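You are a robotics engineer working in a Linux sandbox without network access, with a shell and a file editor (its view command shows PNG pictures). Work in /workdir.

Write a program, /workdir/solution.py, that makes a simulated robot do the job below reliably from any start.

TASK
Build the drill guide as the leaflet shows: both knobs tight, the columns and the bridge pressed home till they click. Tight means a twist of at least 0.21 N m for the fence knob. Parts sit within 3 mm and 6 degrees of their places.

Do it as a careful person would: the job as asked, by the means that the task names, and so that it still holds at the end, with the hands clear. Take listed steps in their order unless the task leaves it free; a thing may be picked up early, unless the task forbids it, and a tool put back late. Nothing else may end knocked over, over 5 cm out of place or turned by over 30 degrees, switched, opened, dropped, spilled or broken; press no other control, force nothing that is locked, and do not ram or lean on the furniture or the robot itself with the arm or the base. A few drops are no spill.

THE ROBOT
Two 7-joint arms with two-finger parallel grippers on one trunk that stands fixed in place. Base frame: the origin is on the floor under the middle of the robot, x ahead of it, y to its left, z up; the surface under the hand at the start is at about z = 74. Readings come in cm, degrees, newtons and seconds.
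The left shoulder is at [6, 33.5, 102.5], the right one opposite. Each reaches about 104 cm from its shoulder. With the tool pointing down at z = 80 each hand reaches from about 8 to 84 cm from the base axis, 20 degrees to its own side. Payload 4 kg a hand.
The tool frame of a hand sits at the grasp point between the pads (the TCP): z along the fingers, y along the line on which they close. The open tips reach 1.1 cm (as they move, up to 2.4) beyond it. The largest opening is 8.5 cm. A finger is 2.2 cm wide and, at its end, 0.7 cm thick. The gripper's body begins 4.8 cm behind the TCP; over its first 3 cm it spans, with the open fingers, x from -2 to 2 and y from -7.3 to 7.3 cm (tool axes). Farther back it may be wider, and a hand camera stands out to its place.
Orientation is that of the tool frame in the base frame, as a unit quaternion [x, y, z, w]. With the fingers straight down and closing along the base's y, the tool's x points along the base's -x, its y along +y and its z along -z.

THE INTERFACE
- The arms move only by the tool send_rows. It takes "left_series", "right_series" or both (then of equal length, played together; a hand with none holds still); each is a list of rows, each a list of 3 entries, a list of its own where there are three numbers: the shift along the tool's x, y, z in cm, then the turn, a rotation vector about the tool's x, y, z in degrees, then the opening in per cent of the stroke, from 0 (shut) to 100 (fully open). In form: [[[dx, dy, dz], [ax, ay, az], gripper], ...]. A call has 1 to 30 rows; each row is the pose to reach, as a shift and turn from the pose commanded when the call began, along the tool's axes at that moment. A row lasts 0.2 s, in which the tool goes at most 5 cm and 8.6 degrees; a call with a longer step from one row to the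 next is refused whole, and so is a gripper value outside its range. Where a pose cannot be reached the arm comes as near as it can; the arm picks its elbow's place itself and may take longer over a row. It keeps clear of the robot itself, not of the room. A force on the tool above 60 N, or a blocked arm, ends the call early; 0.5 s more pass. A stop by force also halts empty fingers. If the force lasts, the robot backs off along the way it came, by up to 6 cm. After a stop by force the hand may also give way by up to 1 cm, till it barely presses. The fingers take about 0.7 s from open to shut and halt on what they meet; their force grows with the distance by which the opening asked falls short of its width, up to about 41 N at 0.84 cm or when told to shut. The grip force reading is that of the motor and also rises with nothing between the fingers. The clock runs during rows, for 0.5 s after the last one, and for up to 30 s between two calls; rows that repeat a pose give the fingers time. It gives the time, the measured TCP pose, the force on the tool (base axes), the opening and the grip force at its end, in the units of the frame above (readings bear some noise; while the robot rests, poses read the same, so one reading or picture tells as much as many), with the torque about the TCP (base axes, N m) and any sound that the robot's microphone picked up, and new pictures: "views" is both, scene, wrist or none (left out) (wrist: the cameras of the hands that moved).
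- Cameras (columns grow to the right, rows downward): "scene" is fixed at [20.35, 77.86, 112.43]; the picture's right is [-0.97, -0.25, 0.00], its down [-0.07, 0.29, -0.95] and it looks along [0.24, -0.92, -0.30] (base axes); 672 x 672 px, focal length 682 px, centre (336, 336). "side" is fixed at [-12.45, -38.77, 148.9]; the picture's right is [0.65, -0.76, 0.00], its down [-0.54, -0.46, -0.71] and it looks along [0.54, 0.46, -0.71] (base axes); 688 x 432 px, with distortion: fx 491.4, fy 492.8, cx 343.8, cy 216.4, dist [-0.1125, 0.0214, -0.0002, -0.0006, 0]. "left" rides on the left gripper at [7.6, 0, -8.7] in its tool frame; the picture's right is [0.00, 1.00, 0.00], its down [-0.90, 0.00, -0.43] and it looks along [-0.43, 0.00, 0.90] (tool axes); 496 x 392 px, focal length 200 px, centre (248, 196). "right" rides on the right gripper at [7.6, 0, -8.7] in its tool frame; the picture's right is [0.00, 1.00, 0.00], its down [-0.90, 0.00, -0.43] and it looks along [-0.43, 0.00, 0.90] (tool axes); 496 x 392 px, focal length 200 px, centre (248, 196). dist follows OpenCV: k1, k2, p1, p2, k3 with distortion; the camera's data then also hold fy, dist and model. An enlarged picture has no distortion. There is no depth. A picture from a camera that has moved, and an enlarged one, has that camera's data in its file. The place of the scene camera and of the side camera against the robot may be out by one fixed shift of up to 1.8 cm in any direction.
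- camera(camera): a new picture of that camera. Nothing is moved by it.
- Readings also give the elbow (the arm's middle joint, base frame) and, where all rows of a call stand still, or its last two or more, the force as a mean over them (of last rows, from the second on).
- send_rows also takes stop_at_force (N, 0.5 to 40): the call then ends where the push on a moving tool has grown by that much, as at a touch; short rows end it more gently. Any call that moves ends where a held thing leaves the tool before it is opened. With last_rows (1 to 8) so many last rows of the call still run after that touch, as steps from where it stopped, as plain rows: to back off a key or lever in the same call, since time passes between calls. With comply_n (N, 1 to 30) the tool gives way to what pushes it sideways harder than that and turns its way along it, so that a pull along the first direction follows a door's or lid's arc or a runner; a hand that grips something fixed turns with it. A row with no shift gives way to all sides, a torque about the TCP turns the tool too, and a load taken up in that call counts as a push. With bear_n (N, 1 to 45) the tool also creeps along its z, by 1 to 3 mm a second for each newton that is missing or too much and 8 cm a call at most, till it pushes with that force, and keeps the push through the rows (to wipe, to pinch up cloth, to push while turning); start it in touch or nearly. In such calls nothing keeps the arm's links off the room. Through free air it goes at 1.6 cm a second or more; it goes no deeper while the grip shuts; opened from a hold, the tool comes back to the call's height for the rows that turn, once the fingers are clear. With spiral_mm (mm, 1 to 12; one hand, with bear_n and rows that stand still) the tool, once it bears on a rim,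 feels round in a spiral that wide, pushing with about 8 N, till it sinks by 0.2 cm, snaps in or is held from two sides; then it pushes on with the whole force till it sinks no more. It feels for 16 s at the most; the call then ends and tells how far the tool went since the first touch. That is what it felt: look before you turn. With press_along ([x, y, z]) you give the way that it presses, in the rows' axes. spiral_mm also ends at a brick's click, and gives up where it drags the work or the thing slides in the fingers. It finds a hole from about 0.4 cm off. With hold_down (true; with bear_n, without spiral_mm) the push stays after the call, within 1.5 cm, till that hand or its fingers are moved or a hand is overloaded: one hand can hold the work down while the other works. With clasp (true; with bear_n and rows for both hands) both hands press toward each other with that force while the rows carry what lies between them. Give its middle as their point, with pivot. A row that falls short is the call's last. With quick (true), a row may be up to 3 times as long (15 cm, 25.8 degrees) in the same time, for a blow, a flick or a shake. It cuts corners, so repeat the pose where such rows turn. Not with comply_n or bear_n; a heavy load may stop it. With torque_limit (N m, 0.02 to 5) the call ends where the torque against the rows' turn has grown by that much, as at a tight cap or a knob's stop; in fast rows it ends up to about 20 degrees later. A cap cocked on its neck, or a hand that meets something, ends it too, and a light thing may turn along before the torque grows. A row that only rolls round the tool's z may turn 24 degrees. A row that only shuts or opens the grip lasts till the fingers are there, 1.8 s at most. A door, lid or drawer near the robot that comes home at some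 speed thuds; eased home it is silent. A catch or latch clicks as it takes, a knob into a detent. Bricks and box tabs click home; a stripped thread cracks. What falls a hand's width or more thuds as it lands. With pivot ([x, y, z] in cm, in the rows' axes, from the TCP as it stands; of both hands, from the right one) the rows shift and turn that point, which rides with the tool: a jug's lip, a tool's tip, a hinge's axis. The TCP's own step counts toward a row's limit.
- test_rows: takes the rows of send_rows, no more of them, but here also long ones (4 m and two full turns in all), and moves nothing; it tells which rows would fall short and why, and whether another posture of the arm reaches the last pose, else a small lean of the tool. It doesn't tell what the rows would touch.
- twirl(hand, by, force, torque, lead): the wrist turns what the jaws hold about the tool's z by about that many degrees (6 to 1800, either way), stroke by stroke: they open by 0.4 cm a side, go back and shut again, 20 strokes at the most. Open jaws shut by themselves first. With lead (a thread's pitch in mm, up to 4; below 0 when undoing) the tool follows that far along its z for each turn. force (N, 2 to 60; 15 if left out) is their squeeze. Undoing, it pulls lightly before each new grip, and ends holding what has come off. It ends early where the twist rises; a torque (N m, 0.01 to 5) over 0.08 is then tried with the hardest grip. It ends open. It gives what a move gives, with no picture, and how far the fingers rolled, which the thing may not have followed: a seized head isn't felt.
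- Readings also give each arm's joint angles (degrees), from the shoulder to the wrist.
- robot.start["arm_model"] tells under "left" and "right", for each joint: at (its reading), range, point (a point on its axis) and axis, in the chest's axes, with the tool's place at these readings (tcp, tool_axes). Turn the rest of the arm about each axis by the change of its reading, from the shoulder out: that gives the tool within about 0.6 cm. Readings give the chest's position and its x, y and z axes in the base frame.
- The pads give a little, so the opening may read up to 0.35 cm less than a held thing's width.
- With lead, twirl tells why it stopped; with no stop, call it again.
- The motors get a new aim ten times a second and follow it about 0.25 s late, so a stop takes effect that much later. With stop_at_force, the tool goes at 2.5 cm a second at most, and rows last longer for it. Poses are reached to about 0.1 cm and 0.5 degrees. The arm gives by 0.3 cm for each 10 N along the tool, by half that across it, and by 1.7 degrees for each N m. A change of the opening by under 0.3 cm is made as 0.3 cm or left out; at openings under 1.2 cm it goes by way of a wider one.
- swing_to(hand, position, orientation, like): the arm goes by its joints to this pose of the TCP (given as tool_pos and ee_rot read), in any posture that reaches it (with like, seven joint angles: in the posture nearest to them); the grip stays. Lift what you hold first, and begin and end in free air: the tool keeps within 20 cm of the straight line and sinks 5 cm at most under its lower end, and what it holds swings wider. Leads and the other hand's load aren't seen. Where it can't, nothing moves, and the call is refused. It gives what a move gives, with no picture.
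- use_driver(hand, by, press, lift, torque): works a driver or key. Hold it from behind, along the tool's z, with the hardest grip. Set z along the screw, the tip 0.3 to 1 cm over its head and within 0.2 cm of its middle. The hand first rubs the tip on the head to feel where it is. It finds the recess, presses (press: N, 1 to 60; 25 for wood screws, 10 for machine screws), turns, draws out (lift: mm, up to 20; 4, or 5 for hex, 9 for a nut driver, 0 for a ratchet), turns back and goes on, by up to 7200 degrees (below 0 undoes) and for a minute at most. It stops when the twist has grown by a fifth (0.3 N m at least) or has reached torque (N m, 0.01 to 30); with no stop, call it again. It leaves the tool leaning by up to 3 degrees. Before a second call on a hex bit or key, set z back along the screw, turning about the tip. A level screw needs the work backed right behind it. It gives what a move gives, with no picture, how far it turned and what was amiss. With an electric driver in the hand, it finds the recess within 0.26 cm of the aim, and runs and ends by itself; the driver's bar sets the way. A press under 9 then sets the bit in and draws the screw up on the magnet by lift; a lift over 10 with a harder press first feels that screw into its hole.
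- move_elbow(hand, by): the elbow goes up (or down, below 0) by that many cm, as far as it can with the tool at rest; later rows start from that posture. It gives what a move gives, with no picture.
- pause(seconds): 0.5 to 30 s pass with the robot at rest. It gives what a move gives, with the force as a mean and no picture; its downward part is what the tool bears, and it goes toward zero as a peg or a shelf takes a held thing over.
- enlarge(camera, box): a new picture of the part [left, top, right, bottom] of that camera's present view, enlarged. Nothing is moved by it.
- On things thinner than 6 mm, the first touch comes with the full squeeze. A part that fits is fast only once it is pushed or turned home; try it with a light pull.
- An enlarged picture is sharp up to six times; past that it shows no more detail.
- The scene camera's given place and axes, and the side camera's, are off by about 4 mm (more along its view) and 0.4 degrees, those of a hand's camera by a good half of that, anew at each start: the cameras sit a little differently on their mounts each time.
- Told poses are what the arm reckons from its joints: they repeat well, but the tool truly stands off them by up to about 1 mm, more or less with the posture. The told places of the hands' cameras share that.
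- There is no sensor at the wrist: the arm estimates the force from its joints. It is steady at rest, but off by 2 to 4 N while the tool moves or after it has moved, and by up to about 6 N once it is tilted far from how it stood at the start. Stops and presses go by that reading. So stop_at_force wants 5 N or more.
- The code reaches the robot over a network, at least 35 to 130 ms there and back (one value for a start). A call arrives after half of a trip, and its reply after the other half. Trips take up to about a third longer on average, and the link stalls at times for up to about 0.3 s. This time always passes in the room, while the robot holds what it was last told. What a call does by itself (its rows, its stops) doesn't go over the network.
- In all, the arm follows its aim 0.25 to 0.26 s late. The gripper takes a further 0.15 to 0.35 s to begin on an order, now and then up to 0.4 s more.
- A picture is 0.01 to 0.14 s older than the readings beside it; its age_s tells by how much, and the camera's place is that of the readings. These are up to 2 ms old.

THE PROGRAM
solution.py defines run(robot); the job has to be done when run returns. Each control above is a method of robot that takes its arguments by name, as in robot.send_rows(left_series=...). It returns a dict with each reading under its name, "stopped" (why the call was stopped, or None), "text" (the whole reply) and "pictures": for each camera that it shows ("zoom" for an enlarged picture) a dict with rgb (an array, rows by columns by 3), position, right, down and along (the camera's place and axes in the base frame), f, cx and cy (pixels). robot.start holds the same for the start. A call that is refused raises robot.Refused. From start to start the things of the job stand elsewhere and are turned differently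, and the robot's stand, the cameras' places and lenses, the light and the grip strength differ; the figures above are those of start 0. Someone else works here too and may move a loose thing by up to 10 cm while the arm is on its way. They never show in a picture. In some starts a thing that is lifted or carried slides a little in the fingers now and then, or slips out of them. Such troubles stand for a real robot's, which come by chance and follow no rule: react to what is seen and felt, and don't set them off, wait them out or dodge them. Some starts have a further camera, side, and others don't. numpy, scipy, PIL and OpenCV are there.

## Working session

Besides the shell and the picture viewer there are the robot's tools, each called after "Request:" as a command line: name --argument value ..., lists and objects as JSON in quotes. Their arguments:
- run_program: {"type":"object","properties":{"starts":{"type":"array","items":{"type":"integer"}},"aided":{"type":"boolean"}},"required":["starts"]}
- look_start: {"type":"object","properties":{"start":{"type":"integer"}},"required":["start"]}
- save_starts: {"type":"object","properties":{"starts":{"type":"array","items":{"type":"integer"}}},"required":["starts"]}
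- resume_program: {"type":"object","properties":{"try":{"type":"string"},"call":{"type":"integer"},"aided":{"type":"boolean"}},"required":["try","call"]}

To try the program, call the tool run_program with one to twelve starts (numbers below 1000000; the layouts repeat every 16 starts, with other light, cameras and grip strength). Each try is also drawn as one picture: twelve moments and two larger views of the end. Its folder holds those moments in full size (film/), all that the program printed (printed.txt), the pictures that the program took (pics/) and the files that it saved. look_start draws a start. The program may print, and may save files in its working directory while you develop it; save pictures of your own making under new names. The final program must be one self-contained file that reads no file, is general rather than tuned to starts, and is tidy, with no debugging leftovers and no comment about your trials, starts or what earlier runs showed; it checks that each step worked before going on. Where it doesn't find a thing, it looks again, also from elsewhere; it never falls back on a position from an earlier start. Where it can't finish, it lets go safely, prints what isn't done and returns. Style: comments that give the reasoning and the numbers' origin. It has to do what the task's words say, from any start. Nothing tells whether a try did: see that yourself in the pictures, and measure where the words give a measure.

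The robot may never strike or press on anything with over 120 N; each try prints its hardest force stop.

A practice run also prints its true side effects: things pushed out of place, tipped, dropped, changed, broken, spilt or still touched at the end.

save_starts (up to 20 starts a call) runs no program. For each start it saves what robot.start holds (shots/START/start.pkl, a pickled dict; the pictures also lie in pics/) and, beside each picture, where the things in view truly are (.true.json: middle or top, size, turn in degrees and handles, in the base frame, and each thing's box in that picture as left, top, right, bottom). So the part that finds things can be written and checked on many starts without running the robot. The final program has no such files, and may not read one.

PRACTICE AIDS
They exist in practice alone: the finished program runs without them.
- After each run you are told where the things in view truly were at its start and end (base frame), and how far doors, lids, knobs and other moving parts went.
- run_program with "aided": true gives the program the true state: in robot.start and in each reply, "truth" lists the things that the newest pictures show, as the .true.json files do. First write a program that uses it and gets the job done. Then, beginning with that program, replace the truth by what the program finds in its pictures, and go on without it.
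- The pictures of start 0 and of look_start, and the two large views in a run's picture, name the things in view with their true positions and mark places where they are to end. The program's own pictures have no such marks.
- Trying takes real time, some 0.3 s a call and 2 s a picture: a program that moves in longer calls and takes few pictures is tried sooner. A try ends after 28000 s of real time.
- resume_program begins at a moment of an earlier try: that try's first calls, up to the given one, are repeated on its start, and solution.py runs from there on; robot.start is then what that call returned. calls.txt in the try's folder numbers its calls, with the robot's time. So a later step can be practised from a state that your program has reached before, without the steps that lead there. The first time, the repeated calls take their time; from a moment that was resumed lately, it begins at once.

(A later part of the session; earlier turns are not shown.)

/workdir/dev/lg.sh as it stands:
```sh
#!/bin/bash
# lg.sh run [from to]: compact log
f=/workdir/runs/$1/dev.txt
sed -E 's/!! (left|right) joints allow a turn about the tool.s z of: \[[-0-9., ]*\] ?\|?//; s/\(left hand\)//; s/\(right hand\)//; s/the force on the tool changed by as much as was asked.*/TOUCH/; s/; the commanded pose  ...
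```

```bash
cd /workdir/dev; ./lg.sh 032_start103 | grep -v " \. [lr] " | cut -c1-220; cat /tmp/t35b.log
```

```text
 0 117.6 >> do fence
 4 124.1 inspect fence [-10.16 1.35 0.55] tilt 180 yaw 168 score 0.77 ERR [-0.01 0.04 0.04] tilt 180/180 from [-4.9 0.26 1.58] 1.00 
 10 136.5 inspect fence [-10.16 1.34 0.57] tilt 180 yaw 168 score 0.76 ERR [-0.02 0.03 0.06] tilt 180/180 from [-10.16 1.35 0.55] 0.77 
 10 136.5 plan_for right False cost 8.3 gap 0.30 drop 0.0 lean 27 62 held [-1.38 -0.05 2.98] goal [-13.28 -11.7 6.44] 90 (86s)
 13 174.9 fit take 1 shift [ 0.09 0.02 -0.05] turn [ 0.38 0.28 -0.1 ] support 0.63 ERR [0.07 0.05 0.01] tilt 180/180
 13 174.9 fit take 1 shift [ 0.09 0.05 -0.02] turn [ 0.31 -0.12 -0.11] support 0.62 ERR [0.07 0.08 0.04] tilt 179/180
 17 180.6 >> lay_down
 21 188.9 fit measure_hold 1 shift [0.04 0.06 0.02] turn [0.06 0.08 0.45] support 0.52 ERR [0.04 0.04 0.1 ] tilt 90/91
 21 188.9 fit measure_hold 1 shift [-0.04 0.08 0.15] turn [ 0.26 -0.29 0.5 ] support 0.62 ERR [-0. 0.1 -0.03] tilt 91/91
 30 205.0 inspect fence [-14.4 -10.61 6.41] tilt 90 yaw -134 score 0.46 ERR [0.1 0.07 0.04] tilt 90/90 from [-14.4 -10.61 6.49] 1.00 
 30 205.0 plan_for right True cost 5.4 gap 0.80 drop 0.0 lean 60 30 held [0.71 0.05 1.9 ] goal [-4.8 -0.01 0.2 ] 0 (5s)
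 32 214.8 fit take 1 shift [-0.06 -0.06 -0.06] turn [-0.22 -0.05 0.19] support 0.58 ERR [ 0.04 0.01 -0.02] tilt 90/90
 32 214.8 fit take 3 shift [-0.02 -0.01 0. ] turn [ 0.05 -0.01 -0.04] support 0.42 ERR [0.08 0.06 0.04] tilt 90/90
 39 226.0 fit measure_hold 2 shift [0. 0.06 0.03] turn [-0.08 -0.2 -0.53] support 0.64 ERR [ 0.06 0. -0.02] tilt 0/1
 39 226.0 fit measure_hold 2 shift [0.01 0.05 0.11] turn [-0.02 0.27 -0.45] support 0.65 ERR [ 0.05 -0.03 -0.09] tilt 0/1
 39 226.0 fit measure_guide 2 shift [ 0.07 0.08 -0. ] turn [ 0. 0. -0.41] support 0.46 base [ 0.07 0.08 -0. ] -0.2
 39 226.0 play_of [0. 0. 0.] 
 46 234.8 fit measure_guide 1 shift [-0.07 -0.01 -0. ] turn [ 0. 0. -0.05] support 0.43 base [-0. 0.07 -0. ] -0.3
 46 234.8 scored sits 1 0.53 shift [ 0.03 0.01 -0.1 ] turn 0.3 ERR [ 0.01 0.03 -0.05] tilt 0/0
 46 234.8 sits fence True 
 46 234.8 >> recover
 47 238.5 END real 347 cpu 97 rss 208
23 70s n 14 least bush 0.35 spring 0.43 spring 0.46
24 68s n 14 least spring seat 0.34 carriage 0.46 depth stop 0.46
25 102s n 14 least knob 0.28 spring seat 0.29 carriage 0.41
26 56s n 14 least spring 0.31 spring 0.33 column 0.39
27 61s n 14 least depth stop 0.41 spring 0.48 spring 0.49
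28 98s n 14 least knob 0.30 bush 0.33 carriage 0.34
     knob 0.30 [-17.57 -16.76   1.44] -- [-0.19  0.35  0.22] tilt  20/  0
30 65s n 14 least depth stop 0.41 spring 0.49 spring seat 0.55
```

```bash
cd /workdir/dev; ./lg.sh 033_start107 | grep -v " \. [lr] " | cut -c1-200; grep -c "heard" ../runs/033_start107/dev.txt; cp -r /workdir/dev/bak3 /tmp/bak3 2>/dev/null; mkdir -p bak4; cp a_geom.py b_parts.py c_fit.py d_find.py e_arm.py f_plan.py g_knob.py g_job.py bak4/; ./mk.sh x_drop.py
```

```text
 0 1736.2 >> do bridge
 4 1742.9 inspect bridge [ -8.15 -13.22 0.74] tilt 180 yaw -132 score 0.61 ERR [-0.09 -0.05 -0.02] tilt 180/180 from [ -0.33 -11.25 0.81] 1.00 
 10 1754.9 inspect bridge [ -8.08 -13.23 0.8 ] tilt 180 yaw -132 score 0.69 ERR [-0.03 -0.06 0.04] tilt 180/180 from [ -8.15 -13.22 0.74] 0.61 
 10 1754.9 plan_for right False cost 16.7 gap 0.30 drop 0.0 lean 23 68 held [ 2.51 -5.52 3.04] goal [-8.6 20.28 4.26] 90 (15s)
 13 1778.9 fit take 1 shift [-0. -0.02 -0.03] turn [ 0.19 -0.62 0.15] support 0.67 ERR [-0.03 -0.08 0.01] tilt 179/180
 13 1778.9 fit take 4 shift [-0. 0. 0.01] turn [-0.02 -0.08 0.01] support 0.63 ERR [-0.03 -0.05 0.05] tilt 180/180
 17 1784.4 >> lay_down
 29 1802.8 fit measure_hold 1 shift [-0.06 -0.07 -0. ] turn [ 0.08 -0.31 0.18] support 0.67 ERR [-0.01 -0. 0.03] tilt 90/90
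 29 1802.8 fit measure_hold 1 shift [-0.06 -0.06 -0.01] turn [ 0.06 -0.38 0.16] support 0.66 ERR [-0.02 -0. 0.03] tilt 90/90
 41 1822.0 inspect bridge [-7.86 20.64 2.47] tilt 90 yaw -12 score 0.70 ERR [-0.09 0.02 0.06] tilt 90/90 from [-7.83 20.66 2.51] 1.00 
 41 1822.0 plan_for left False cost 10.5 gap 0.80 drop 0.0 lean 32 57 held [ 0.58 -5.48 3.85] goal [-9.2 19.38 -0.04] 0 (79s)
 44 1860.8 fit take 1 shift [-0.03 0.05 -0.01] turn [-0.18 0.3 -0.29] support 0.72 ERR [-0.12 0.07 0.04] tilt 90/90
 44 1860.8 fit take 1 shift [-0.03 0.05 -0.01] turn [-0.15 0.24 -0.25] support 0.72 ERR [-0.11 0.07 0.05] tilt 90/90
 48 1866.8 >> lay_down
 50 1870.6 fit measure_hold 1 shift [ 0.1 -0.02 0.03] turn [-0.08 0.45 -0.07] support 0.73 ERR [-0.06 0.06 0. ] tilt 0/0
 50 1870.6 fit measure_hold 1 shift [ 0.09 -0.03 0.06] turn [0.09 0.56 0.08] support 0.75 ERR [-0.05 0.08 -0.03] tilt 1/0
 58 1886.7 inspect bridge [-7.88 20.7 0.86] tilt 0 yaw 45 score 0.71 ERR [0.05 0.02 0.03] tilt 0/0 from [-7.92 20.79 0.87] 1.00 
 58 1886.7 plan_for right True cost 0.6 gap 0.80 drop 0.0 lean 0 0 held [-0.02 -1.54 1.76] goal [ 1.5 0.01 16.8 ] 0 
 61 1895.8 fit take 1 shift [-0.06 -0.06 0.03] turn [-0.15 -0.21 0.12] support 0.64 ERR [-0.01 -0.03 0.06] tilt 0/0
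 61 1895.8 fit take 1 shift [-0.05 -0.06 0.01] turn [-0.12 -0.22 0.15] support 0.63 ERR [ 0. -0.04 0.04] tilt 0/0
 68 1904.7 fit measure_hold 2 shift [ 0.01 -0.01 -0.03] turn [-0.08 0.15 0.09] support 0.73 ERR [-0.1 -0.03 0.02] tilt 0/0
 68 1904.7 fit measure_hold 2 shift [ 0.01 -0.01 -0.06] turn [-0.06 0.21 0.22] support 0.73 ERR [-0.1 -0.03 0.05] tilt 0/0
 68 1904.7 fit measure_guide 2 shift [ 0. 0.01 -0. ] turn [-0. 0. -0.02] support 0.53 base [ 0. 0.01 -0. ] 0.4
 68 1904.7 play_of [0. 0. 0.] 
 78 1917.8 fit measure_guide 1 shift [ 0.04 0. -0. ] turn [-0. -0. 0.06] support 0.59 base [ 0.04 0.01 -0.01] 0.4
 78 1917.8 scored sits 1 0.68 shift [-0.03 0. -0.02] turn 0.5 ERR [0. 0.02 0.07] tilt 0/0
 78 1917.8 sits bridge True 
 78 1917.8 >> press_home bridge
 78 1917.8 >> recover
 79 1921.4 END real 1972 cpu 103 rss 212
1
2515 /workdir/solution.py
```

Request:
run_program --starts '[102,106,108,109,110,111]' --aided true

```text
start 102: the program ran to its end; ended at 1147 s after 565 calls; force stops 0; side effects: none; picture: runs/034_start102/film.png
truly, at the start (base frame, cm): drill bush middle [29.3, 12.0, 76.4], turned 75.0 degrees; edge fence middle [29.2, 1.2, 76.5], turned 89.0 degrees; spring seat middle [32.0, 29.9, 75.7], turned 173.0 degrees; return spring middle [44.7, 24.9, 78.2], turned 2.0 degrees; spring seat middle [28.8, 23.0, 75.7], turned 50.0 degrees; return spring middle [42.0, 19.4, 78.2], turned -125.0 degrees; guide carriage middle [53.5, -15.3, 80.6], turned -121.0 degrees; depth stop middle [24.3, -17.6, 78.2], turned 105.0 degrees; stop ring middle [51.5, 11.3, 75.8], turned -175.0 degrees; fence knob middle [22.6, 9.6, 76.2], turned -3.0 degrees; guide column middle [51.5, 27.0, 83.5], turned 90.0 degrees; fence knob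 middle [23.9, -4.8, 76.2], turned -70.0 degrees; guide column middle [51.5, 20.5, 83.5], turned 90.0 degrees; top bridge middle [38.8, -18.0, 76.0], turned -90.0 degrees; blue work t-shirt middle [44.9, 45.7, 79.0], its own corners (two of the hem, then the upper outer ends) [[40.6, 35.8, 74.6], [42.4, 39.0, 74.5], [48.9, 36.0, 77.4], [47.4, 36.0, 74.8]], the middle of its top edge [47.0, 51.6, 82.2], 12% lying open; guide base middle [42.5, 2.0, 77.1], turned -90.0 degrees
truly, at the end (base frame, cm): drill bush middle [44.1, 1.8, 76.4], turned -11.0 degrees; edge fence middle [37.9, 1.8, 76.5], turned -90.0 degrees; spring seat middle [44.1, 7.3, 79.5], turned 132.0 degrees; return spring middle [44.1, 7.3, 83.0], turned -103.0 degrees; spring seat middle [44.2, -3.7, 79.5], turned 87.0 degrees; return spring middle [44.1, -3.7, 83.0], turned 40.0 degrees; guide carriage middle [43.3, 1.8, 86.3], turned -90.0 degrees; depth stop middle [41.3, 4.3, 87.5], turned 13.0 degrees; stop ring middle [44.2, -3.7, 89.6], turned 71.0 degrees; fence knob middle [38.3, 5.3, 79.2], turned -68.0 degrees; guide column middle [44.1, 7.3, 84.7], turned -66.0 degrees; fence knob middle [38.4, -1.7, 79.2], turned 30.0 degrees; guide column middle [44.2, -3.7, 84.7], turned -57.0 degrees; top bridge middle [45.6, 1.8, 92.7], turned -89.0 degrees; blue work t-shirt middle [44.9, 45.7, 79.0], its own corners (two of the hem, then the upper outer ends) [[40.6, 35.8, 74.6], [42.4, 39.0, 74.5], [48.9, 36.0, 77.4], [47.4, 36.0, 74.8]], the middle of its top edge [47.0, 51.6, 82.2], 12% lying open; grey laundry tub middle [45.5, 46.0, 78.2], turned -90.0 degrees
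fence: the fence has left the fingers
knob: the knob is no longer where it was seen
knob: the knob has left the fingers
spring seat: the spring seat has left the fingers
spring: the spring has left the fingers
spring: the spring has left the fingers
carriage: the carriage has left the fingers
stop ring: the stop ring has left the fingers
The drill guide is built.

start 106: the program ran to its end; ended at 2223 s after 1080 calls; force stops 0; side effects: none; picture: runs/034_start106/film.png
truly, at the start (base frame, cm): drill bush middle [26.3, 31.1, 76.3], turned -150.0 degrees; edge fence middle [27.6, 7.0, 76.5], turned -90.0 degrees; spring seat middle [50.9, 21.3, 75.7], turned -81.0 degrees; return spring middle [39.9, 32.5, 78.2], turned 36.0 degrees; spring seat middle [35.4, 21.9, 75.7], turned -135.0 degrees; return spring middle [44.2, 29.0, 78.2], turned -175.0 degrees; guide carriage middle [49.1, -13.0, 81.0], turned -90.0 degrees; depth stop middle [32.3, -19.8, 78.2], turned 100.0 degrees; stop ring middle [36.8, 26.9, 75.8], turned 37.0 degrees; fence knob middle [22.8, -2.5, 76.2], turned 164.0 degrees; guide column middle [51.5, 32.0, 83.5], turned 90.0 degrees; fence knob middle [29.6, -5.1, 76.2], turned 0.0 degrees; guide column middle [51.5, 25.5, 83.5], turned 90.0 degrees; top bridge middle [38.8, -13.0, 76.0], turned -90.0 degrees; guide base middle [42.5, 7.0, 77.1], turned -90.0 degrees; guide parts board middle [39.0, 7.0, 78.0], turned -90.0 degrees
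truly, at the end (base frame, cm): drill bush middle [44.1, 6.9, 76.4], turned -99.0 degrees; edge fence middle [37.8, 6.9, 76.5], turned -90.0 degrees; spring seat middle [44.1, 12.4, 79.5], turned -175.0 degrees; return spring middle [44.1, 1.5, 83.0], turned -28.0 degrees; spring seat middle [44.1, 1.5, 79.5], turned -81.0 degrees; return spring middle [44.1, 12.5, 83.0], turned -101.0 degrees; guide carriage middle [43.3, 7.0, 86.3], turned -90.0 degrees; depth stop middle [41.4, 9.5, 87.5], turned 60.0 degrees; stop ring middle [44.2, 1.4, 89.6], turned -53.0 degrees; fence knob middle [38.3, 10.4, 79.2], turned -153.0 degrees; guide column middle [44.1, 12.4, 84.7], turned -82.0 degrees; fence knob middle [38.3, 3.4, 79.2], turned -152.0 degrees; guide column middle [44.1, 1.4, 84.7], turned -40.0 degrees; top bridge middle [45.6, 6.9, 92.7], turned -90.0 degrees; blue work t-shirt middle [44.9, 50.6, 79.0], its own corners (two of the hem, then the upper outer ends) [[40.6, 40.8, 74.6], [42.5, 44.0, 74.5], [48.9, 41.0, 77.4], [47.4, 41.0, 74.8]], the middle of its top edge [47.0, 56.5, 82.2], 12% lying open; grey laundry tub middle [45.5, 51.0, 78.2], turned -90.0 degrees
fence: the fence has left the fingers
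knob: the knob has left the fingers
column: the column has left the fingers
column: the column has left the fingers
spring seat: the spring seat has left the fingers
carriage: the carriage has left the fingers
carriage: the left hand stopped on its way (out of reach)
stop ring: the stop ring has left the fingers
The drill guide is built.

start 108: the program ran to its end; ended at 3561 s after 1717 calls; force stops 0; side effects: none; picture: runs/034_start108/film.png
truly, at the start (base frame, cm): drill bush middle [70.8, -1.6, 75.1], turned -109.0 degrees; edge fence middle [37.6, -3.0, 76.5], turned -90.0 degrees; spring seat middle [57.8, 22.6, 75.7], turned 105.0 degrees; return spring middle [50.3, 24.0, 78.2], turned -67.0 degrees; spring seat middle [49.0, 17.6, 75.7], turned 5.0 degrees; return spring middle [54.0, 18.2, 78.2], turned 138.0 degrees; guide carriage middle [64.7, -25.8, 80.6], turned 88.0 degrees; depth stop middle [55.1, -16.7, 78.2], turned 57.0 degrees; stop ring middle [40.6, 20.4, 75.8], turned 115.0 degrees; fence knob middle [34.3, 6.2, 76.2], turned -91.0 degrees; guide column middle [61.5, 22.0, 83.5], turned 90.0 degrees; fence knob middle [35.0, -20.1, 76.2], turned -169.0 degrees; guide column middle [61.5, 15.5, 83.5], turned 90.0 degrees; top bridge middle [48.8, -23.0, 76.0], turned -90.0 degrees; blue work t-shirt middle [54.9, 40.6, 79.0], its own corners (two of the hem, then the upper outer ends) [[50.6, 30.8, 74.6], [52.5, 34.0, 74.5], [58.9, 31.0, 77.4], [57.4, 31.0, 74.8]], the middle of its top edge [57.0, 46.5, 82.2], 12% lying open; grey laundry tub middle [55.5, 41.0, 78.2], turned -90.0 degrees
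truly, at the end (base frame, cm): drill bush middle [53.4, -3.4, 76.4], turned 130.0 degrees; edge fence middle [47.1, -3.6, 76.5], turned -88.0 degrees; spring seat middle [53.3, 2.0, 79.5], turned -151.0 degrees; return spring middle [53.6, -9.0, 83.0], turned -115.0 degrees; spring seat middle [53.6, -8.9, 79.5], turned -58.0 degrees; return spring middle [53.3, 2.0, 83.0], turned -15.0 degrees; guide carriage middle [52.5, -3.5, 86.3], turned -88.0 degrees; depth stop middle [50.5, -1.1, 87.5], turned -90.0 degrees; stop ring middle [53.6, -9.0, 89.6], turned -140.0 degrees; fence knob middle [47.7, -7.1, 79.2], turned -167.0 degrees; guide column middle [53.3, 2.0, 84.7], turned -56.0 degrees; fence knob middle [47.5, -0.1, 79.2], turned 154.0 degrees; guide column middle [53.6, -9.0, 84.7], turned -38.0 degrees; top bridge middle [54.9, -3.4, 92.9], turned -88.0 degrees; earplug box middle [47.5, -41.5, 79.1], turned -98.0 degrees; folded blue work t-shirt middle [50.4, -49.9, 76.9], turned -89.0 degrees
column: the column has left the fingers
spring seat: the spring seat has left the fingers
spring: the spring has left the fingers
spring: the fingers closed to 3.7 cm, not on the spring
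spring: the finger tips did not meet the spring
spring: the spring doesn't go in
carriage: the carriage has left the fingers
carriage: the base is no longer where it was seen
bridge: the bridge has left the fingers
bridge: the finger tips did not meet the bridge
bridge: the finger tips did not meet the bridge
bridge: the finger tips did not meet the bridge
bridge: the finger tips did not meet the bridge
bridge: the finger tips did not meet the bridge
bridge: the finger tips did not meet the bridge
bridge: the finger tips did not meet the bridge
bridge: the finger tips did not meet the bridge
bridge: the finger tips did not meet the bridge
bridge: the finger tips did not meet the bridge
bridge: the finger tips did not meet the bridge
bridge: the finger tips did not meet the bridge
Stopped: the bridge is not in its place. Not done: bridge

start 109: the program ran to its end; ended at 9735 s after 3837 calls; force stops 0; side effects: none; picture: runs/034_start109/film.png
truly, at the start (base frame, cm): drill bush middle [54.5, 11.4, 76.3], turned -71.0 degrees; edge fence middle [37.6, -3.0, 76.5], turned -90.0 degrees; spring seat middle [57.4, 17.6, 75.7], turned 30.0 degrees; return spring middle [53.5, 22.0, 78.2], turned -90.0 degrees; spring seat middle [63.5, -1.6, 75.7], turned 154.0 degrees; return spring middle [49.5, 15.9, 78.2], turned 175.0 degrees; guide carriage middle [63.7, -15.1, 80.6], turned -99.0 degrees; depth stop middle [42.9, -22.1, 78.2], turned -12.0 degrees; stop ring middle [41.5, 23.0, 75.8], turned 92.0 degrees; fence knob middle [34.0, -21.8, 76.2], turned 91.0 degrees; guide column middle [61.5, 22.0, 83.5], turned 90.0 degrees; fence knob middle [34.7, -12.7, 76.2], turned -114.0 degrees; guide column middle [61.5, 15.5, 83.5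], turned 90.0 degrees; top bridge middle [48.8, -23.0, 76.0], turned -90.0 degrees; guide base middle [52.5, -3.0, 77.1], turned -90.0 degrees; guide parts board middle [49.0, -3.0, 78.0], turned -90.0 degrees
truly, at the end (base frame, cm): drill bush middle [53.9, -3.0, 76.4], turned -145.0 degrees; edge fence middle [47.6, -3.1, 76.5], turned -90.0 degrees; spring seat middle [56.7, 13.7, 75.7], turned 84.0 degrees; return spring middle [53.5, 22.1, 78.2], turned -90.0 degrees; spring seat middle [63.5, -1.6, 75.7], turned 154.0 degrees; return spring middle [49.5, 15.8, 78.2], turned 174.0 degrees; guide carriage middle [63.7, -15.1, 80.6], turned -99.0 degrees; depth stop middle [42.9, -22.1, 78.2], turned -12.0 degrees; stop ring middle [41.4, 22.7, 75.8], turned 93.0 degrees; fence knob middle [48.1, 0.4, 79.2], turned 64.0 degrees; guide column middle [49.6, 17.6, 75.9], turned 81.0 degrees; fence knob middle [48.1, -6.6, 79.2], turned 169.0 degrees; guide column middle [53.9, -8.6, 84.7], turned 22.0 degrees; top bridge middle [48.8, -23.0, 76.0], turned -90.0 degrees; earplug box middle [47.4, -41.5, 79.1], turned -98.0 degrees; folded blue work t-shirt middle [50.4, -49.9, 76.9], turned -89.0 degrees
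bush: the bush has left the fingers
column: the column has left the fingers
column: the column has left the fingers
column: the right hand stopped on its way (out of reach)
column: the finger tips did not meet the column
column: the column has left the fingers
column: the fingers met something on their way to the column
column: the column is no longer where it was seen
column: the fingers closed to 3.0 cm, not on the column
column: the column is no longer where it was seen
Stopped: the column is not in its place. Not done: column, spring seat, spring seat, spring, spring, carriage, stop ring, depth stop, bridge

start 110: the program ran to its end; ended at 1109 s after 558 calls; force stops 0; side effects: none; picture: runs/034_start110/film.png
truly, at the start (base frame, cm): drill bush middle [46.4, 20.9, 76.3], turned -38.0 degrees; edge fence middle [32.6, 7.0, 76.5], turned -90.0 degrees; spring seat middle [35.9, 16.8, 75.7], turned -139.0 degrees; return spring middle [46.8, 30.9, 78.2], turned -67.0 degrees; spring seat middle [57.2, 9.0, 75.7], turned 177.0 degrees; return spring middle [50.7, 29.4, 78.2], turned -156.0 degrees; guide carriage middle [56.3, -10.7, 80.6], turned 163.0 degrees; depth stop middle [28.9, -9.4, 78.2], turned -149.0 degrees; stop ring middle [29.5, 32.9, 75.8], turned 167.0 degrees; fence knob middle [33.6, -3.3, 76.2], turned 104.0 degrees; guide column middle [56.5, 32.0, 83.5], turned 90.0 degrees; fence knob middle [33.5, -14.8, 76.2], turned -158.0 degrees; guide column middle [56.5, 25.5, 83.5], turned 90.0 degrees; top bridge middle [43.8, -13.0, 76.0], turned -90.0 degrees; blue work t-shirt middle [49.9, 50.6, 79.0], its own corners (two of the hem, then the upper outer ends) [[45.6, 40.8, 74.6], [47.5, 44.0, 74.5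], [53.9, 41.0, 77.4], [52.4, 41.0, 74.8]], the middle of its top edge [52.0, 56.5, 82.2], 12% lying open; grey laundry tub middle [50.5, 51.0, 78.2], turned -90.0 degrees
truly, at the end (base frame, cm): drill bush middle [49.0, 6.9, 76.4], turned 112.0 degrees; edge fence middle [42.7, 6.9, 76.5], turned -90.0 degrees; spring seat middle [49.0, 12.5, 79.5], turned -20.0 degrees; return spring middle [49.0, 12.4, 83.0], turned -120.0 degrees; spring seat middle [49.0, 1.4, 79.5], turned -170.0 degrees; return spring middle [49.1, 1.5, 83.0], turned 130.0 degrees; guide carriage middle [48.2, 7.0, 86.3], turned -90.0 degrees; depth stop middle [46.3, 9.4, 87.5], turned 145.0 degrees; stop ring middle [49.1, 1.5, 89.6], turned -96.0 degrees; fence knob middle [43.3, 3.4, 79.2], turned -48.0 degrees; guide column middle [49.0, 12.4, 84.7], turned -72.0 degrees; fence knob middle [43.2, 10.4, 79.2], turned -65.0 degrees; guide column middle [49.1, 1.4, 84.7], turned -66.0 degrees; top bridge middle [50.5, 6.9, 92.7], turned -90.0 degrees; blue work t-shirt middle [49.9, 50.6, 79.0], its own corners (two of the hem, then the upper outer ends) [[45.6, 40.8, 74.6], [47.5, 44.0, 74.5], [53.9, 41.0, 77.4], [52.4, 41.0, 74.8]], the middle of its top edge [52.0, 56.5, 82.2], 12% lying open; grey laundry tub middle [50.5, 51.0, 78.2], turned -90.0 degrees
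knob: the knob has left the fingers
column: the column has left the fingers
spring seat: the spring seat has left the fingers
spring: the spring has left the fingers
carriage: the carriage has left the fingers
carriage: the finger tips did not meet the carriage
stop ring: the stop ring has left the fingers
bridge: the bridge has left the fingers
The drill guide is built.

start 111: the program ran to its end; ended at 1178 s after 627 calls; force stops 0; side effects: none; picture: runs/034_start111/film.png
truly, at the start (base frame, cm): drill bush middle [37.4, 19.4, 76.3], turned 118.0 degrees; edge fence middle [37.6, -8.0, 76.5], turned -90.0 degrees; spring seat middle [33.0, -5.2, 75.7], turned 92.0 degrees; return spring middle [55.4, 9.3, 78.2], turned 59.0 degrees; spring seat middle [49.6, 6.4, 75.7], turned 105.0 degrees; return spring middle [49.8, 16.6, 78.2], turned 86.0 degrees; guide carriage middle [75.0, -14.7, 75.9], turned 85.0 degrees; depth stop middle [32.9, -11.5, 78.2], turned -82.0 degrees; stop ring middle [50.3, 22.3, 74.6], turned -143.0 degrees; fence knob middle [38.6, -29.7, 76.2], turned -152.0 degrees; guide column middle [61.5, 17.0, 83.5], turned 90.0 degrees; fence knob middle [34.3, -19.6, 76.2], turned -175.0 degrees; guide column middle [61.5, 10.5, 83.5], turned 90.0 degrees; top bridge middle [50.3, -29.1, 76.0], turned 141.0 degrees; guide base middle [52.5, -8.0, 77.1], turned -90.0 degrees; guide parts board middle [49.0, -8.0, 78.0], turned -90.0 degrees
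truly, at the end (base frame, cm): drill bush middle [54.1, -8.4, 76.4], turned 35.0 degrees; edge fence middle [47.8, -8.4, 76.5], turned -90.0 degrees; spring seat middle [54.1, -2.9, 79.5], turned 15.0 degrees; return spring middle [54.1, -13.9, 83.0], turned 113.0 degrees; spring seat middle [54.1, -13.8, 79.5], turned 164.0 degrees; return spring middle [54.1, -2.8, 83.0], turned 13.0 degrees; guide carriage middle [53.2, -8.4, 86.3], turned -90.0 degrees; depth stop middle [51.2, -5.9, 87.5], turned -163.0 degrees; stop ring middle [54.1, -13.9, 89.6], turned 75.0 degrees; fence knob middle [48.3, -4.9, 79.2], turned -140.0 degrees; guide column middle [54.1, -2.9, 84.7], turned -49.0 degrees; fence knob middle [48.2, -11.9, 79.2], turned -86.0 degrees; guide column middle [54.0, -13.9, 84.7], turned 106.0 degrees; top bridge middle [55.5, -8.4, 92.7], turned -90.0 degrees; earplug box middle [47.5, -46.5, 79.1], turned -98.0 degrees; folded blue work t-shirt middle [50.4, -54.9, 76.9], turned -89.0 degrees
fence: the fence has left the fingers
bush: the bush is no longer where it was seen
column: the column has left the fingers
spring: the spring has left the fingers
spring: the spring doesn't go in
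carriage: the carriage has left the fingers
bridge: the bridge has left the fingers
The drill guide is built.
```

```bash
cd /workdir/dev; n=$(grep -n ">> do bridge" ../runs/034_start108/dev.txt | cut -d: -f1); tail -n +$n ../runs/034_start108/dev.txt | tr -s ' ' | cut -c1-230 | awk '/sits bridge True/{c++} c<2' | tail -60; for s in 102 106 108 109 110 111; do tail -1 ../runs/034_start$s/dev.txt; done
```

```text
1533 3115.9 >> do bridge
1534 3115.9 . r 9 [ -3.9 -19.94 14.16] F [1.0, 1.1, -0.7] Mz -0.15 w 2.64 0.1 [3, 38, -7, 84, -4, 73, -26] !! right joints allow a turn about the tool's z of: [200.0, -260.0]
1536 3119.1 . r 22 [ -2.93 -20.44 14.22] F [-0.3, -0.7, -1.7] Mz 0.04 w 2.64 0.1 [-2, 29, -36, 109, 46, 50, 79] !! right joints allow a turn about the tool's z of: [360.0, -110.0]
1537 3124.2 inspect bridge [ -3.97 -20.53 0.91] tilt 0 yaw -1 score 0.66 ERR [-0.04 -0.03 0.08] tilt 0/0 from [ -3.39 -20.04 0.91] 0.70 
1537 3124.2 plan_for right True cost 0.3 gap 0.80 drop 0.0 lean 0 0 held [-0.02 -1.54 1.76] goal [ 0.79 -0.61 16.81] 0 
1538 3124.2 . r 9 [ -2.48 -20.56 5.67] F [1.6, 0.8, -1.2] Mz -0.01 w 3.45 0.1 [-6, 40, -28, 103, 27, 42, 53] !! right joints allow a turn about the tool's z of: [310.0, -150.0]
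1539 3127.7 fit take 1 shift [ 0. -0.03 -0.01] turn [-0.1 0.21 0.04] support 0.67 ERR [-0.04 -0.06 0.07] tilt 0/0
1539 3127.7 fit take 3 shift [ 0. -0.01 0.02] turn [ 0.04 -0.18 -0.02] support 0.62 ERR [-0.04 -0.04 0.1 ] tilt 0/0
1540 3127.7 . r 2 [ -2.48 -20.57 5.67] F [1.5, 0.8, -1.2] Mz -0.01 w 3.45 0.1 [-6, 40, -28, 103, 27, 42, 53] !! right joints allow a turn about the tool's z of: [310.0, -150.0]
1541 3128.8 . r 8 {'stop_at_force': 6.0} [ -2.55 -20.57 2.7 ] F [1.3, 0.8, -0.8] Mz 0.04 w 3.45 0.1 [-5, 43, -26, 104, 29, 38, 51] !! right joints allow a turn about the tool's z of: [310.0, -150.0]
1542 3131.0 . r 1 [ -2.51 -20.57 2.68] F [1.2, 0.6, -0.6] Mz 0.03 w 1.83 45.3 [-5, 43, -26, 104, 29, 38, 51] !! right joints allow a turn about the tool's z of: [310.0, -150.0]
1543 3132.1 . r 2 [ -2.46 -20.57 4.68] F [0.2, -0.3, -1.6] Mz 0.1 w 1.83 44.4 [-6, 41, -27, 103, 27, 41, 52] !! right joints allow a turn about the tool's z of: [310.0, -150.0]
1543 3133.1 DROP bridge [ 4.19 -0.56 23.4 ]
1544 3133.1 . r 13 [ 4.24 -0.58 23.29] F [0.2, -0.1, -1.2] Mz -0.16 w 1.83 44.2 [16, 44, -32, 56, 22, 84, 48] !! right joints allow a turn about the tool's z of: [250.0, -140.0]
1545 3136.5 . r 1 [ 4.2 -0.61 23.33] F [0.7, -0.3, -0.7] Mz -0.19 w 2.84 0.1 [16, 44, -32, 56, 22, 84, 48] !! right joints allow a turn about the tool's z of: [250.0, -140.0]
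1546 3138.1 . r 2 [ 4.2 -0.61 23.33] F [0.8, -0.3, -0.8] Mz -0.19 w 2.84 0.0 [16, 44, -32, 56, 22, 84, 48] !! right joints allow a turn about the tool's z of: [250.0, -140.0]
1547 3139.0 . r 1 [ 4.2 -0.61 23.33] F [0.7, -0.3, -0.8] Mz -0.18 w 0.0 33.1 [16, 44, -32, 56, 22, 84, 48] !! right joints allow a turn about the tool's z of: [250.0, -140.0]
1547 3140.2 TROUBLE travel the bridge has left the fingers 
1547 3140.2 >> recover
1547 3140.2 >> find_guide
1548 3140.2 . r 11 [-3.85 0.44 23.25] F [-0.2, -0.5, -0.8] Mz -0.01 w 0.0 33.3 [17, 33, -44, 85, 43, 70, 88] !! right joints allow a turn about the tool's z of: [350.0, -100.0]
1550 3143.5 . r 22 [ 2.63 -0.64 23.18] F [0.9, 1.4, -0.5] Mz -0.04 w 0.0 33.3 [23, 55, -13, 33, 1, 107, -31] !! right joints allow a turn about the tool's z of: [150.0, -220.0]
1551 3148.6 fit measure_guide 2 shift [0.04 0.08 0.01] turn [ 0. -0. 0.05] support 0.44 base [-0.66 -0.56 0.01] 1.3
1552 3148.6 . r 5 [ 6.29 -1.96 22.98] F [2.3, 1.3, -0.6] Mz 0.03 w 0.0 34.3 [19, 57, -11, 28, -4, 107, -47] !! right joints allow a turn about the tool's z of: [130.0, -230.0]
1554 3151.6 . r 9 [ 3.34 -4.47 23.11] F [2.6, 0.7, -1.2] Mz -0.05 w 0.0 33.5 [14, 35, -4, 72, -16, 71, -93] !! right joints allow a turn about the tool's z of: [90.0, -320.0]
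1555 3154.1 inspect bridge [ 2.63 -0.42 17.75] tilt 1 yaw 2 score 0.18 ERR [-0.04 0.05 0.03] tilt 1/0 from [ 2.65 -0.64 0.81] 1.00 (25s)
1556 3154.1 . r 5 [ 2.42 0.01 31.03] F [2.4, 0.3, 0.6] Mz 0.13 w 0.0 33.1 [18, 39, -8, 49, -12, 93, -85] !! right joints allow a turn about the tool's z of: [100.0, -290.0]
1558 3180.1 . r 24 [ 2.96 -0.93 31.01] F [0.8, -0.3, -0.3] Mz -0.19 w 0.0 33.7 [28, 42, -30, 48, 37, 99, 71] !! right joints allow a turn about the tool's z of: [270.0, -110.0]
1560 3185.7 . r 12 [ 3.18 -0.25 31.04] F [1.4, -1.4, -0.9] Mz 0.11 w 0.0 33.3 [2, 34, -56, 73, 38, 71, 142] !! right joints allow a turn about the tool's z of: [350.0, -40.0]
1561 3188.8 inspect bridge [ 2.62 -0.47 17.77] tilt 0 yaw 2 score 0.48 ERR [-0.05 0.01 0.04] tilt 0/0 from [ 2.63 -0.42 17.75] 0.18 
1562 3188.8 . r 3 [ 4.16 -0.06 28.9 ] F [0.7, -2.0, -1.0] Mz 0.14 w 0.0 32.9 [2, 36, -55, 74, 40, 69, 142] !! right joints allow a turn about the tool's z of: [360.0, -40.0]
1563 3192.3 fit measure_guide 1 shift [-0.04 0.07 -0. ] turn [ 0. -0. 0.01] support 0.53 base [-0.7 -0.49 0.01] 1.4
1563 3192.3 scored sits 1 0.69 shift [-0.01 0.01 0.11] turn 0.4 ERR [-0.03 0.05 0.04] tilt 0/0
1563 3192.3 sits bridge True 
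1563 3192.3 >> press_home bridge
1564 3192.3 . r 7 [ 0.96 -6.01 22.24] F [0.8, -0.3, 0.3] Mz -0.01 w 0.0 33.0 [2, 41, -47, 72, 29, 78, 121] !! right joints allow a turn about the tool's z of: [360.0, -70.0]
1565 3195.0 . r 13 {'stop_at_force': 6.0} [ 0.95 -5.98 20.82] F [0.9, -0.4, 0.9] Mz -0.05 w 0.0 34.2 [2, 42, -47, 74, 30, 76, 120] !! right joints allow a turn about the tool's z of: [360.0, -70.0] | stopped in row 13 (right hand)
1566 3198.5 . r 3 {'stop_at_force': 6.0} [ 0.94 -5.98 20.71] F [1.6, -1.3, 5.8] Mz -0.04 w 0.0 33.7 [2, 42, -47, 74, 30, 76, 120] !! right joints allow a turn about the tool's z of: [360.0, -70.0]
1566 3199.6 TROUBLE press_home the finger tips did not meet the bridge 
1566 3199.6 >> recover
1566 3199.6 >> find_guide
1567 3199.6 . r 7 [-3.86 -1.63 23.19] F [1.8, -1.4, -1.2] Mz 0.02 w 0.0 33.5 [0, 29, -55, 96, 40, 55, 132] !! right joints allow a turn about the tool's z of: [360.0, -60.0]
1569 3202.1 . r 27 [ 2.6 -0.51 23.18] F [1.6, 1.4, 0.0] Mz 0.02 w 0.0 33.4 [24, 54, -8, 33, -2, 107, -30] !! right joints allow a turn about the tool's z of: [150.0, -220.0]
1570 3208.2 fit measure_guide 2 shift [ 0.02 -0.07 0. ] turn [ 0. -0. -0.09] support 0.56 base [-0.68 -0.56 0.02] 1.3
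1571 3208.2 . r 9 [ 1.23 -0.04 28.91] F [2.2, 0.1, -0.6] Mz -0.06 w 0.0 33.5 [23, 48, -5, 35, -9, 107, -49] !! right joints allow a turn about the tool's z of: [130.0, -240.0]
1572 3211.8 fit measure_guide 1 shift [-0. -0.03 -0. ] turn [-0. 0. 0.12] support 0.58 base [-0.68 -0.59 0.01] 1.4
1572 3211.8 scored sits 1 0.64 shift [-0. 0.05 0.09] turn 0.3 ERR [-0.01 -0.11 0.02] tilt 0/0
 565 1147.0 END real 1529 cpu 263 rss 415
1080 2223.3 END real 2498 cpu 374 rss 585
1717 3561.4 END real 4243 cpu 598 rss 930
3837 9734.9 END real 11978 cpu 2369 rss 1736
 558 1108.6 END real 1516 cpu 243 rss 525
 627 1177.8 END real 1648 cpu 292 rss 557
```

```bash
cd /workdir/dev; ./lg.sh 034_start109 | grep -v " \. [lr] " | grep -v "   fit\| fit " | awk '/do column/{c++} c>=2' | cut -c1-190 | head -70
```

```text
 205 372.4 >> do column
 209 381.0 inspect column [ 8.92 25.02 8.33] tilt 0 yaw -11 score 0.45 ERR [-0.08 0.05 0.01] tilt 0/0 from [ 9. 25.15 8.31] 0.57 
 209 381.0 plan_for left True cost 0.0 gap 0.80 drop 0.0 lean 0 0 held [0. 0. 7.6] goal [1.3 5.58 1.2 ] 0 
 215 393.0 DROP column [ 6.84 19.65 22.85]
 219 398.5 TROUBLE travel the column has left the fingers 
 219 398.5 >> recover
 219 398.5 >> find_guide
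 227 413.9 inspect column [-1.22 23.08 0.89] tilt 89 yaw -112 score 0.37 ERR [-0.02 -0.29 0.17] tilt 89/90 from [ 6.79 19.62 8.28] 1.00 
 234 432.0 inspect column [-1.16 23.09 0.8 ] tilt 89 yaw -93 score 0.21 ERR [ 0.04 -0.27 0.08] tilt 89/90 from [-1.22 23.08 0.89] 0.37 (4s)
 247 464.0 inspect column [24.63 7.97 -0.38] tilt 90 yaw -4 score 0.26 ERR [23.23 13.6 -9.9 ] tilt 90/0 from [24.82 5.83 -0.4 ] 0.36 
 252 476.2 inspect column [25. 0.78 -0.49] tilt 90 yaw 7 score 0.29 ERR [ 23.6 6.42 -10.01] tilt 90/0 from [24.63 7.97 -0.38] 0.26 
 260 500.2 inspect column [24.72 7.46 -0.43] tilt 90 yaw -172 score 0.24 ERR [23.32 13.09 -9.95] tilt 90/0 from [25. 0.78 -0.49] 0.29 
 263 516.7 TROUBLE travel the right hand stopped on its way (out of reach) 
 263 516.7 >> recover
 263 516.7 >> find_guide
 269 528.6 >> overview
 282 543.6 >> overview
 301 581.6 inspect column [24.97 1.07 -0.41] tilt 90 yaw 3 score 0.28 ERR [23.57 6.7 -9.93] tilt 90/0 from [24.73 7.55 -0.35] 0.26 
 309 605.8 inspect column [25.15 -5.45 -0.11] tilt 91 yaw 39 score 0.26 ERR [23.75 0.18 -9.63] tilt 91/0 from [24.97 1.07 -0.41] 0.28 
 314 618.8 inspect column [ 25.91 -18.01 -0.58] tilt 91 yaw -173 score 0.31 ERR [ 24.51 -12.38 -10.1 ] tilt 91/0 from [25.15 -5.45 -0.11] 0.26 
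 314 618.8 plan_for NONE (12s)
 314 618.8 plan_drag right [ 24.89 -17.42 3.03] (array([-15. , -25.98, 0. ]), np.float64(100.0)) [-3.9 -2.25 0. ] (4s)
 320 653.0 TROUBLE drag the finger tips did not meet the column 
 320 653.0 >> recover
 320 653.0 >> find_guide
 329 674.6 inspect column [ 26.02 -10.95 -0.36] tilt 90 yaw 4 score 0.20 ERR [24.61 -5.31 -9.88] tilt 90/0 from [ 25.91 -18.01 -0.58] 0.31 
 336 689.0 inspect column [ 26.03 -10.99 -0.41] tilt 90 yaw 6 score 0.17 ERR [24.62 -5.35 -9.93] tilt 90/0 from [ 26.02 -10.95 -0.36] 0.20 (3s)
 348 718.8 inspect column [25.17 1.84 -0.08] tilt 91 yaw -125 score 0.24 ERR [23.77 7.48 -9.6 ] tilt 91/0 from [24.98 -9.56 7.14] 0.20 
 356 744.2 inspect column [25.55 -4.72 -0.22] tilt 88 yaw -12 score 0.25 ERR [24.15 0.91 -9.74] tilt 88/0 from [25.17 1.84 -0.08] 0.24 
 362 764.4 inspect column [25.26 1.98 -0.39] tilt 90 yaw -17 score 0.24 ERR [23.86 7.61 -9.91] tilt 90/0 from [25.55 -4.72 -0.22] 0.25 
 362 764.4 >> overview
 375 782.8 >> overview
 393 816.0 inspect column [-1.14 23.12 0.88] tilt 91 yaw -95 score 0.34 ERR [ 0.06 -0.25 0.16] tilt 91/90 from [ 9.24 18.33 8.49] 0.25 
 399 829.0 inspect column [-1.17 23.55 0.51] tilt 91 yaw 81 score 0.30 ERR [ 0.02 0.18 -0.21] tilt 91/90 from [-1.14 23.12 0.88] 0.34 (4s)
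 409 859.8 inspect column [23.97 -1.55 6.99] tilt 3 yaw 1 score 0.20 ERR [22.57 4.09 -2.53] tilt 3/0 from [ 25.07 -10.59 6.93] 0.19 
 414 873.6 inspect column [24.82 8.21 -0.2 ] tilt 91 yaw 178 score 0.27 ERR [23.41 13.84 -9.71] tilt 91/0 from [23.97 -1.55 6.99] 0.20 
 424 907.0 inspect column [25.3 0.67 -0.46] tilt 90 yaw -10 score 0.27 ERR [23.9 6.3 -9.97] tilt 90/0 from [24.82 8.21 -0.2 ] 0.27 
 433 932.6 inspect column [ 20.71 -36.74 -0.43] tilt 90 yaw -1 score 0.18 ERR [ 19.31 -31.11 -9.95] tilt 90/0 from [ 21.66 -32.05 7.08] 0.18 
 439 945.8 inspect column [ 20.41 -31.04 6.99] tilt 4 yaw 0 score 0.24 ERR [ 19.01 -25.41 -2.53] tilt 4/0 from [ 20.71 -36.74 -0.43] 0.18 
 445 959.3 inspect column [ 14.61 -38.72 7.08] tilt 0 yaw -2 score 0.17 ERR [ 13.2 -33.09 -2.44] tilt 0/0 from [ 20.41 -31.04 6.99] 0.24 
 455 984.7 inspect column [25.11 4.52 -0.39] tilt 91 yaw -144 score 0.26 ERR [23.7 10.15 -9.91] tilt 91/0 from [22.55 -5.38 7.37] 0.13 
 463 1008.6 inspect column [25.52 -3.74 -0.35] tilt 89 yaw -169 score 0.25 ERR [24.12 1.89 -9.86] tilt 89/0 from [25.11 4.52 -0.39] 0.26 
 474 1045.3 inspect column [24.93 7.73 -0.41] tilt 90 yaw -6 score 0.25 ERR [23.53 13.36 -9.93] tilt 90/0 from [25.52 -3.74 -0.35] 0.25 
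 482 1064.3 inspect column [ 10.31 -18.14 8.28] tilt 0 yaw -1 score 0.18 ERR [ 8.91 -12.51 -1.24] tilt 0/0 from [ 7.95 -16.59 8.66] 0.13 
 488 1076.1 inspect column [ 10.31 -18.14 8.28] tilt 0 yaw -1 score 0.12 ERR [ 8.91 -12.51 -1.24] tilt 0/0 from [ 10.31 -18.14 8.28] 0.18 
 506 1125.2 inspect column [24.84 7.79 -0.42] tilt 90 yaw -173 score 0.30 ERR [23.44 13.42 -9.94] tilt 90/0 from [22.72 11.96 7.34] 0.23 
 514 1148.0 inspect column [25.27 0.71 -0.37] tilt 90 yaw 11 score 0.26 ERR [23.87 6.34 -9.89] tilt 90/0 from [24.84 7.79 -0.42] 0.30 
 522 1170.8 inspect column [24.95 8.54 -0.55] tilt 91 yaw 43 score 0.20 ERR [ 23.54 14.18 -10.07] tilt 91/0 from [25.27 0.71 -0.37] 0.26 
 530 1191.5 inspect column [-13.89 1.06 8.54] tilt 4 yaw -2 score 0.26 ERR [-15.29 6.69 -0.98] tilt 4/0 from [-21.18 -3.45 -0.8 ] 0.19 
 536 1204.8 inspect column [-4.03 1.13 10.9 ] tilt 5 yaw -3 score 0.19 ERR [-5.43 6.76 1.38] tilt 5/0 from [-13.89 1.06 8.54] 0.26 (3s)
 542 1218.6 inspect column [ 0.11 -4.81 8.28] tilt 0 yaw -3 score 0.13 ERR [-1.3 0.82 -1.24] tilt 0/0 from [-4.03 1.13 10.9 ] 0.19 (5s)
 551 1244.8 inspect column [-1.83 23.67 0.44] tilt 89 yaw 105 score 0.31 ERR [-0.63 0.3 -0.27] tilt 89/90 from [ 8.08 23.84 8.17] 0.38 
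 557 1258.0 inspect column [-1.21 23.06 0.93] tilt 89 yaw -95 score 0.21 ERR [-0.01 -0.31 0.21] tilt 89/90 from [-1.83 23.67 0.44] 0.31 (4s)
 567 1288.4 inspect column [11.6 32.89 7.07] tilt 0 yaw 3 score 0.33 ERR [12.8 9.53 6.35] tilt 0/90 from [ 8.95 25.06 8.27] 0.22 (3s)
 573 1301.1 inspect column [-0.19 29.81 -0.5 ] tilt 90 yaw 92 score 0.30 ERR [ 1.01 6.45 -1.22] tilt 90/90 from [11.6 32.89 7.07] 0.33 (3s)
 579 1314.6 inspect column [-1.19 23.6 0.66] tilt 88 yaw -137 score 0.29 ERR [ 0.01 0.23 -0.06] tilt 88/90 from [-0.19 29.81 -0.5 ] 0.30 (4s)
 588 1339.7 inspect column [-21.25 -44.43 -0.83] tilt 90 yaw 1 score 0.29 ERR [-22.65 -38.8 -10.35] tilt 90/0 from [-21.1 -35.34 -0.71] 0.19 
 594 1352.4 inspect column [-24.24 -51.74 7.15] tilt 3 yaw 0 score 0.22 ERR [-25.64 -46.11 -2.37] tilt 3/0 from [-21.25 -44.43 -0.83] 0.29 (3s)
 600 1366.2 inspect column [-21.15 -47.19 -0.59] tilt 91 yaw 2 score 0.28 ERR [-22.55 -41.56 -10.11] tilt 91/0 from [-24.24 -51.74 7.15] 0.22 (3s)
 608 1389.2 inspect column [1.6 5.01 9.77] tilt 5 yaw 3 score 0.14 ERR [ 0.19 10.64 0.25] tilt 5/0 from [-5.63 2.45 8.14] 0.16 (4s)
 614 1402.1 inspect column [ 1.43 15.93 8.27] tilt 0 yaw 1 score 0.16 ERR [ 2.63 -7.43 7.55] tilt 0/90 from [1.6 5.01 9.77] 0.14 (4s)
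 621 1421.8 inspect column [-1.23 23.16 0.74] tilt 89 yaw -91 score 0.28 ERR [-0.03 -0.21 0.02] tilt 89/90 from [ 1.43 15.93 8.27] 0.16 
 629 1440.7 inspect column [-1.27 23.05 0.99] tilt 89 yaw -123 score 0.34 ERR [-0.07 -0.32 0.27] tilt 89/90 from [ 8.93 25.01 8.28] 0.76 (3s)
 635 1454.0 inspect column [-1.18 23.45 0.72] tilt 91 yaw -93 score 0.31 ERR [0.02 0.08 0. ] tilt 91/90 from [-1.27 23.05 0.99] 0.34 (4s)
 635 1454.0 plan_for left False cost 4.6 gap 0.30 drop 0.0 lean 13 3 held [ 0.45 -0. 2.18] goal [-9.94 5.65 0.66] 90 (21s)
 637 1485.3 scored take 1 0.26 shift [0.02 0. 0.01] turn 0.4 ERR [0.04 0.08 0.02] tilt 91/90
 642 1492.1 >> lay_down
 643 1493.3 TROUBLE travel the column has left the fingers 
 643 1493.3 >> recover
 643 1493.3 >> find_guide
```

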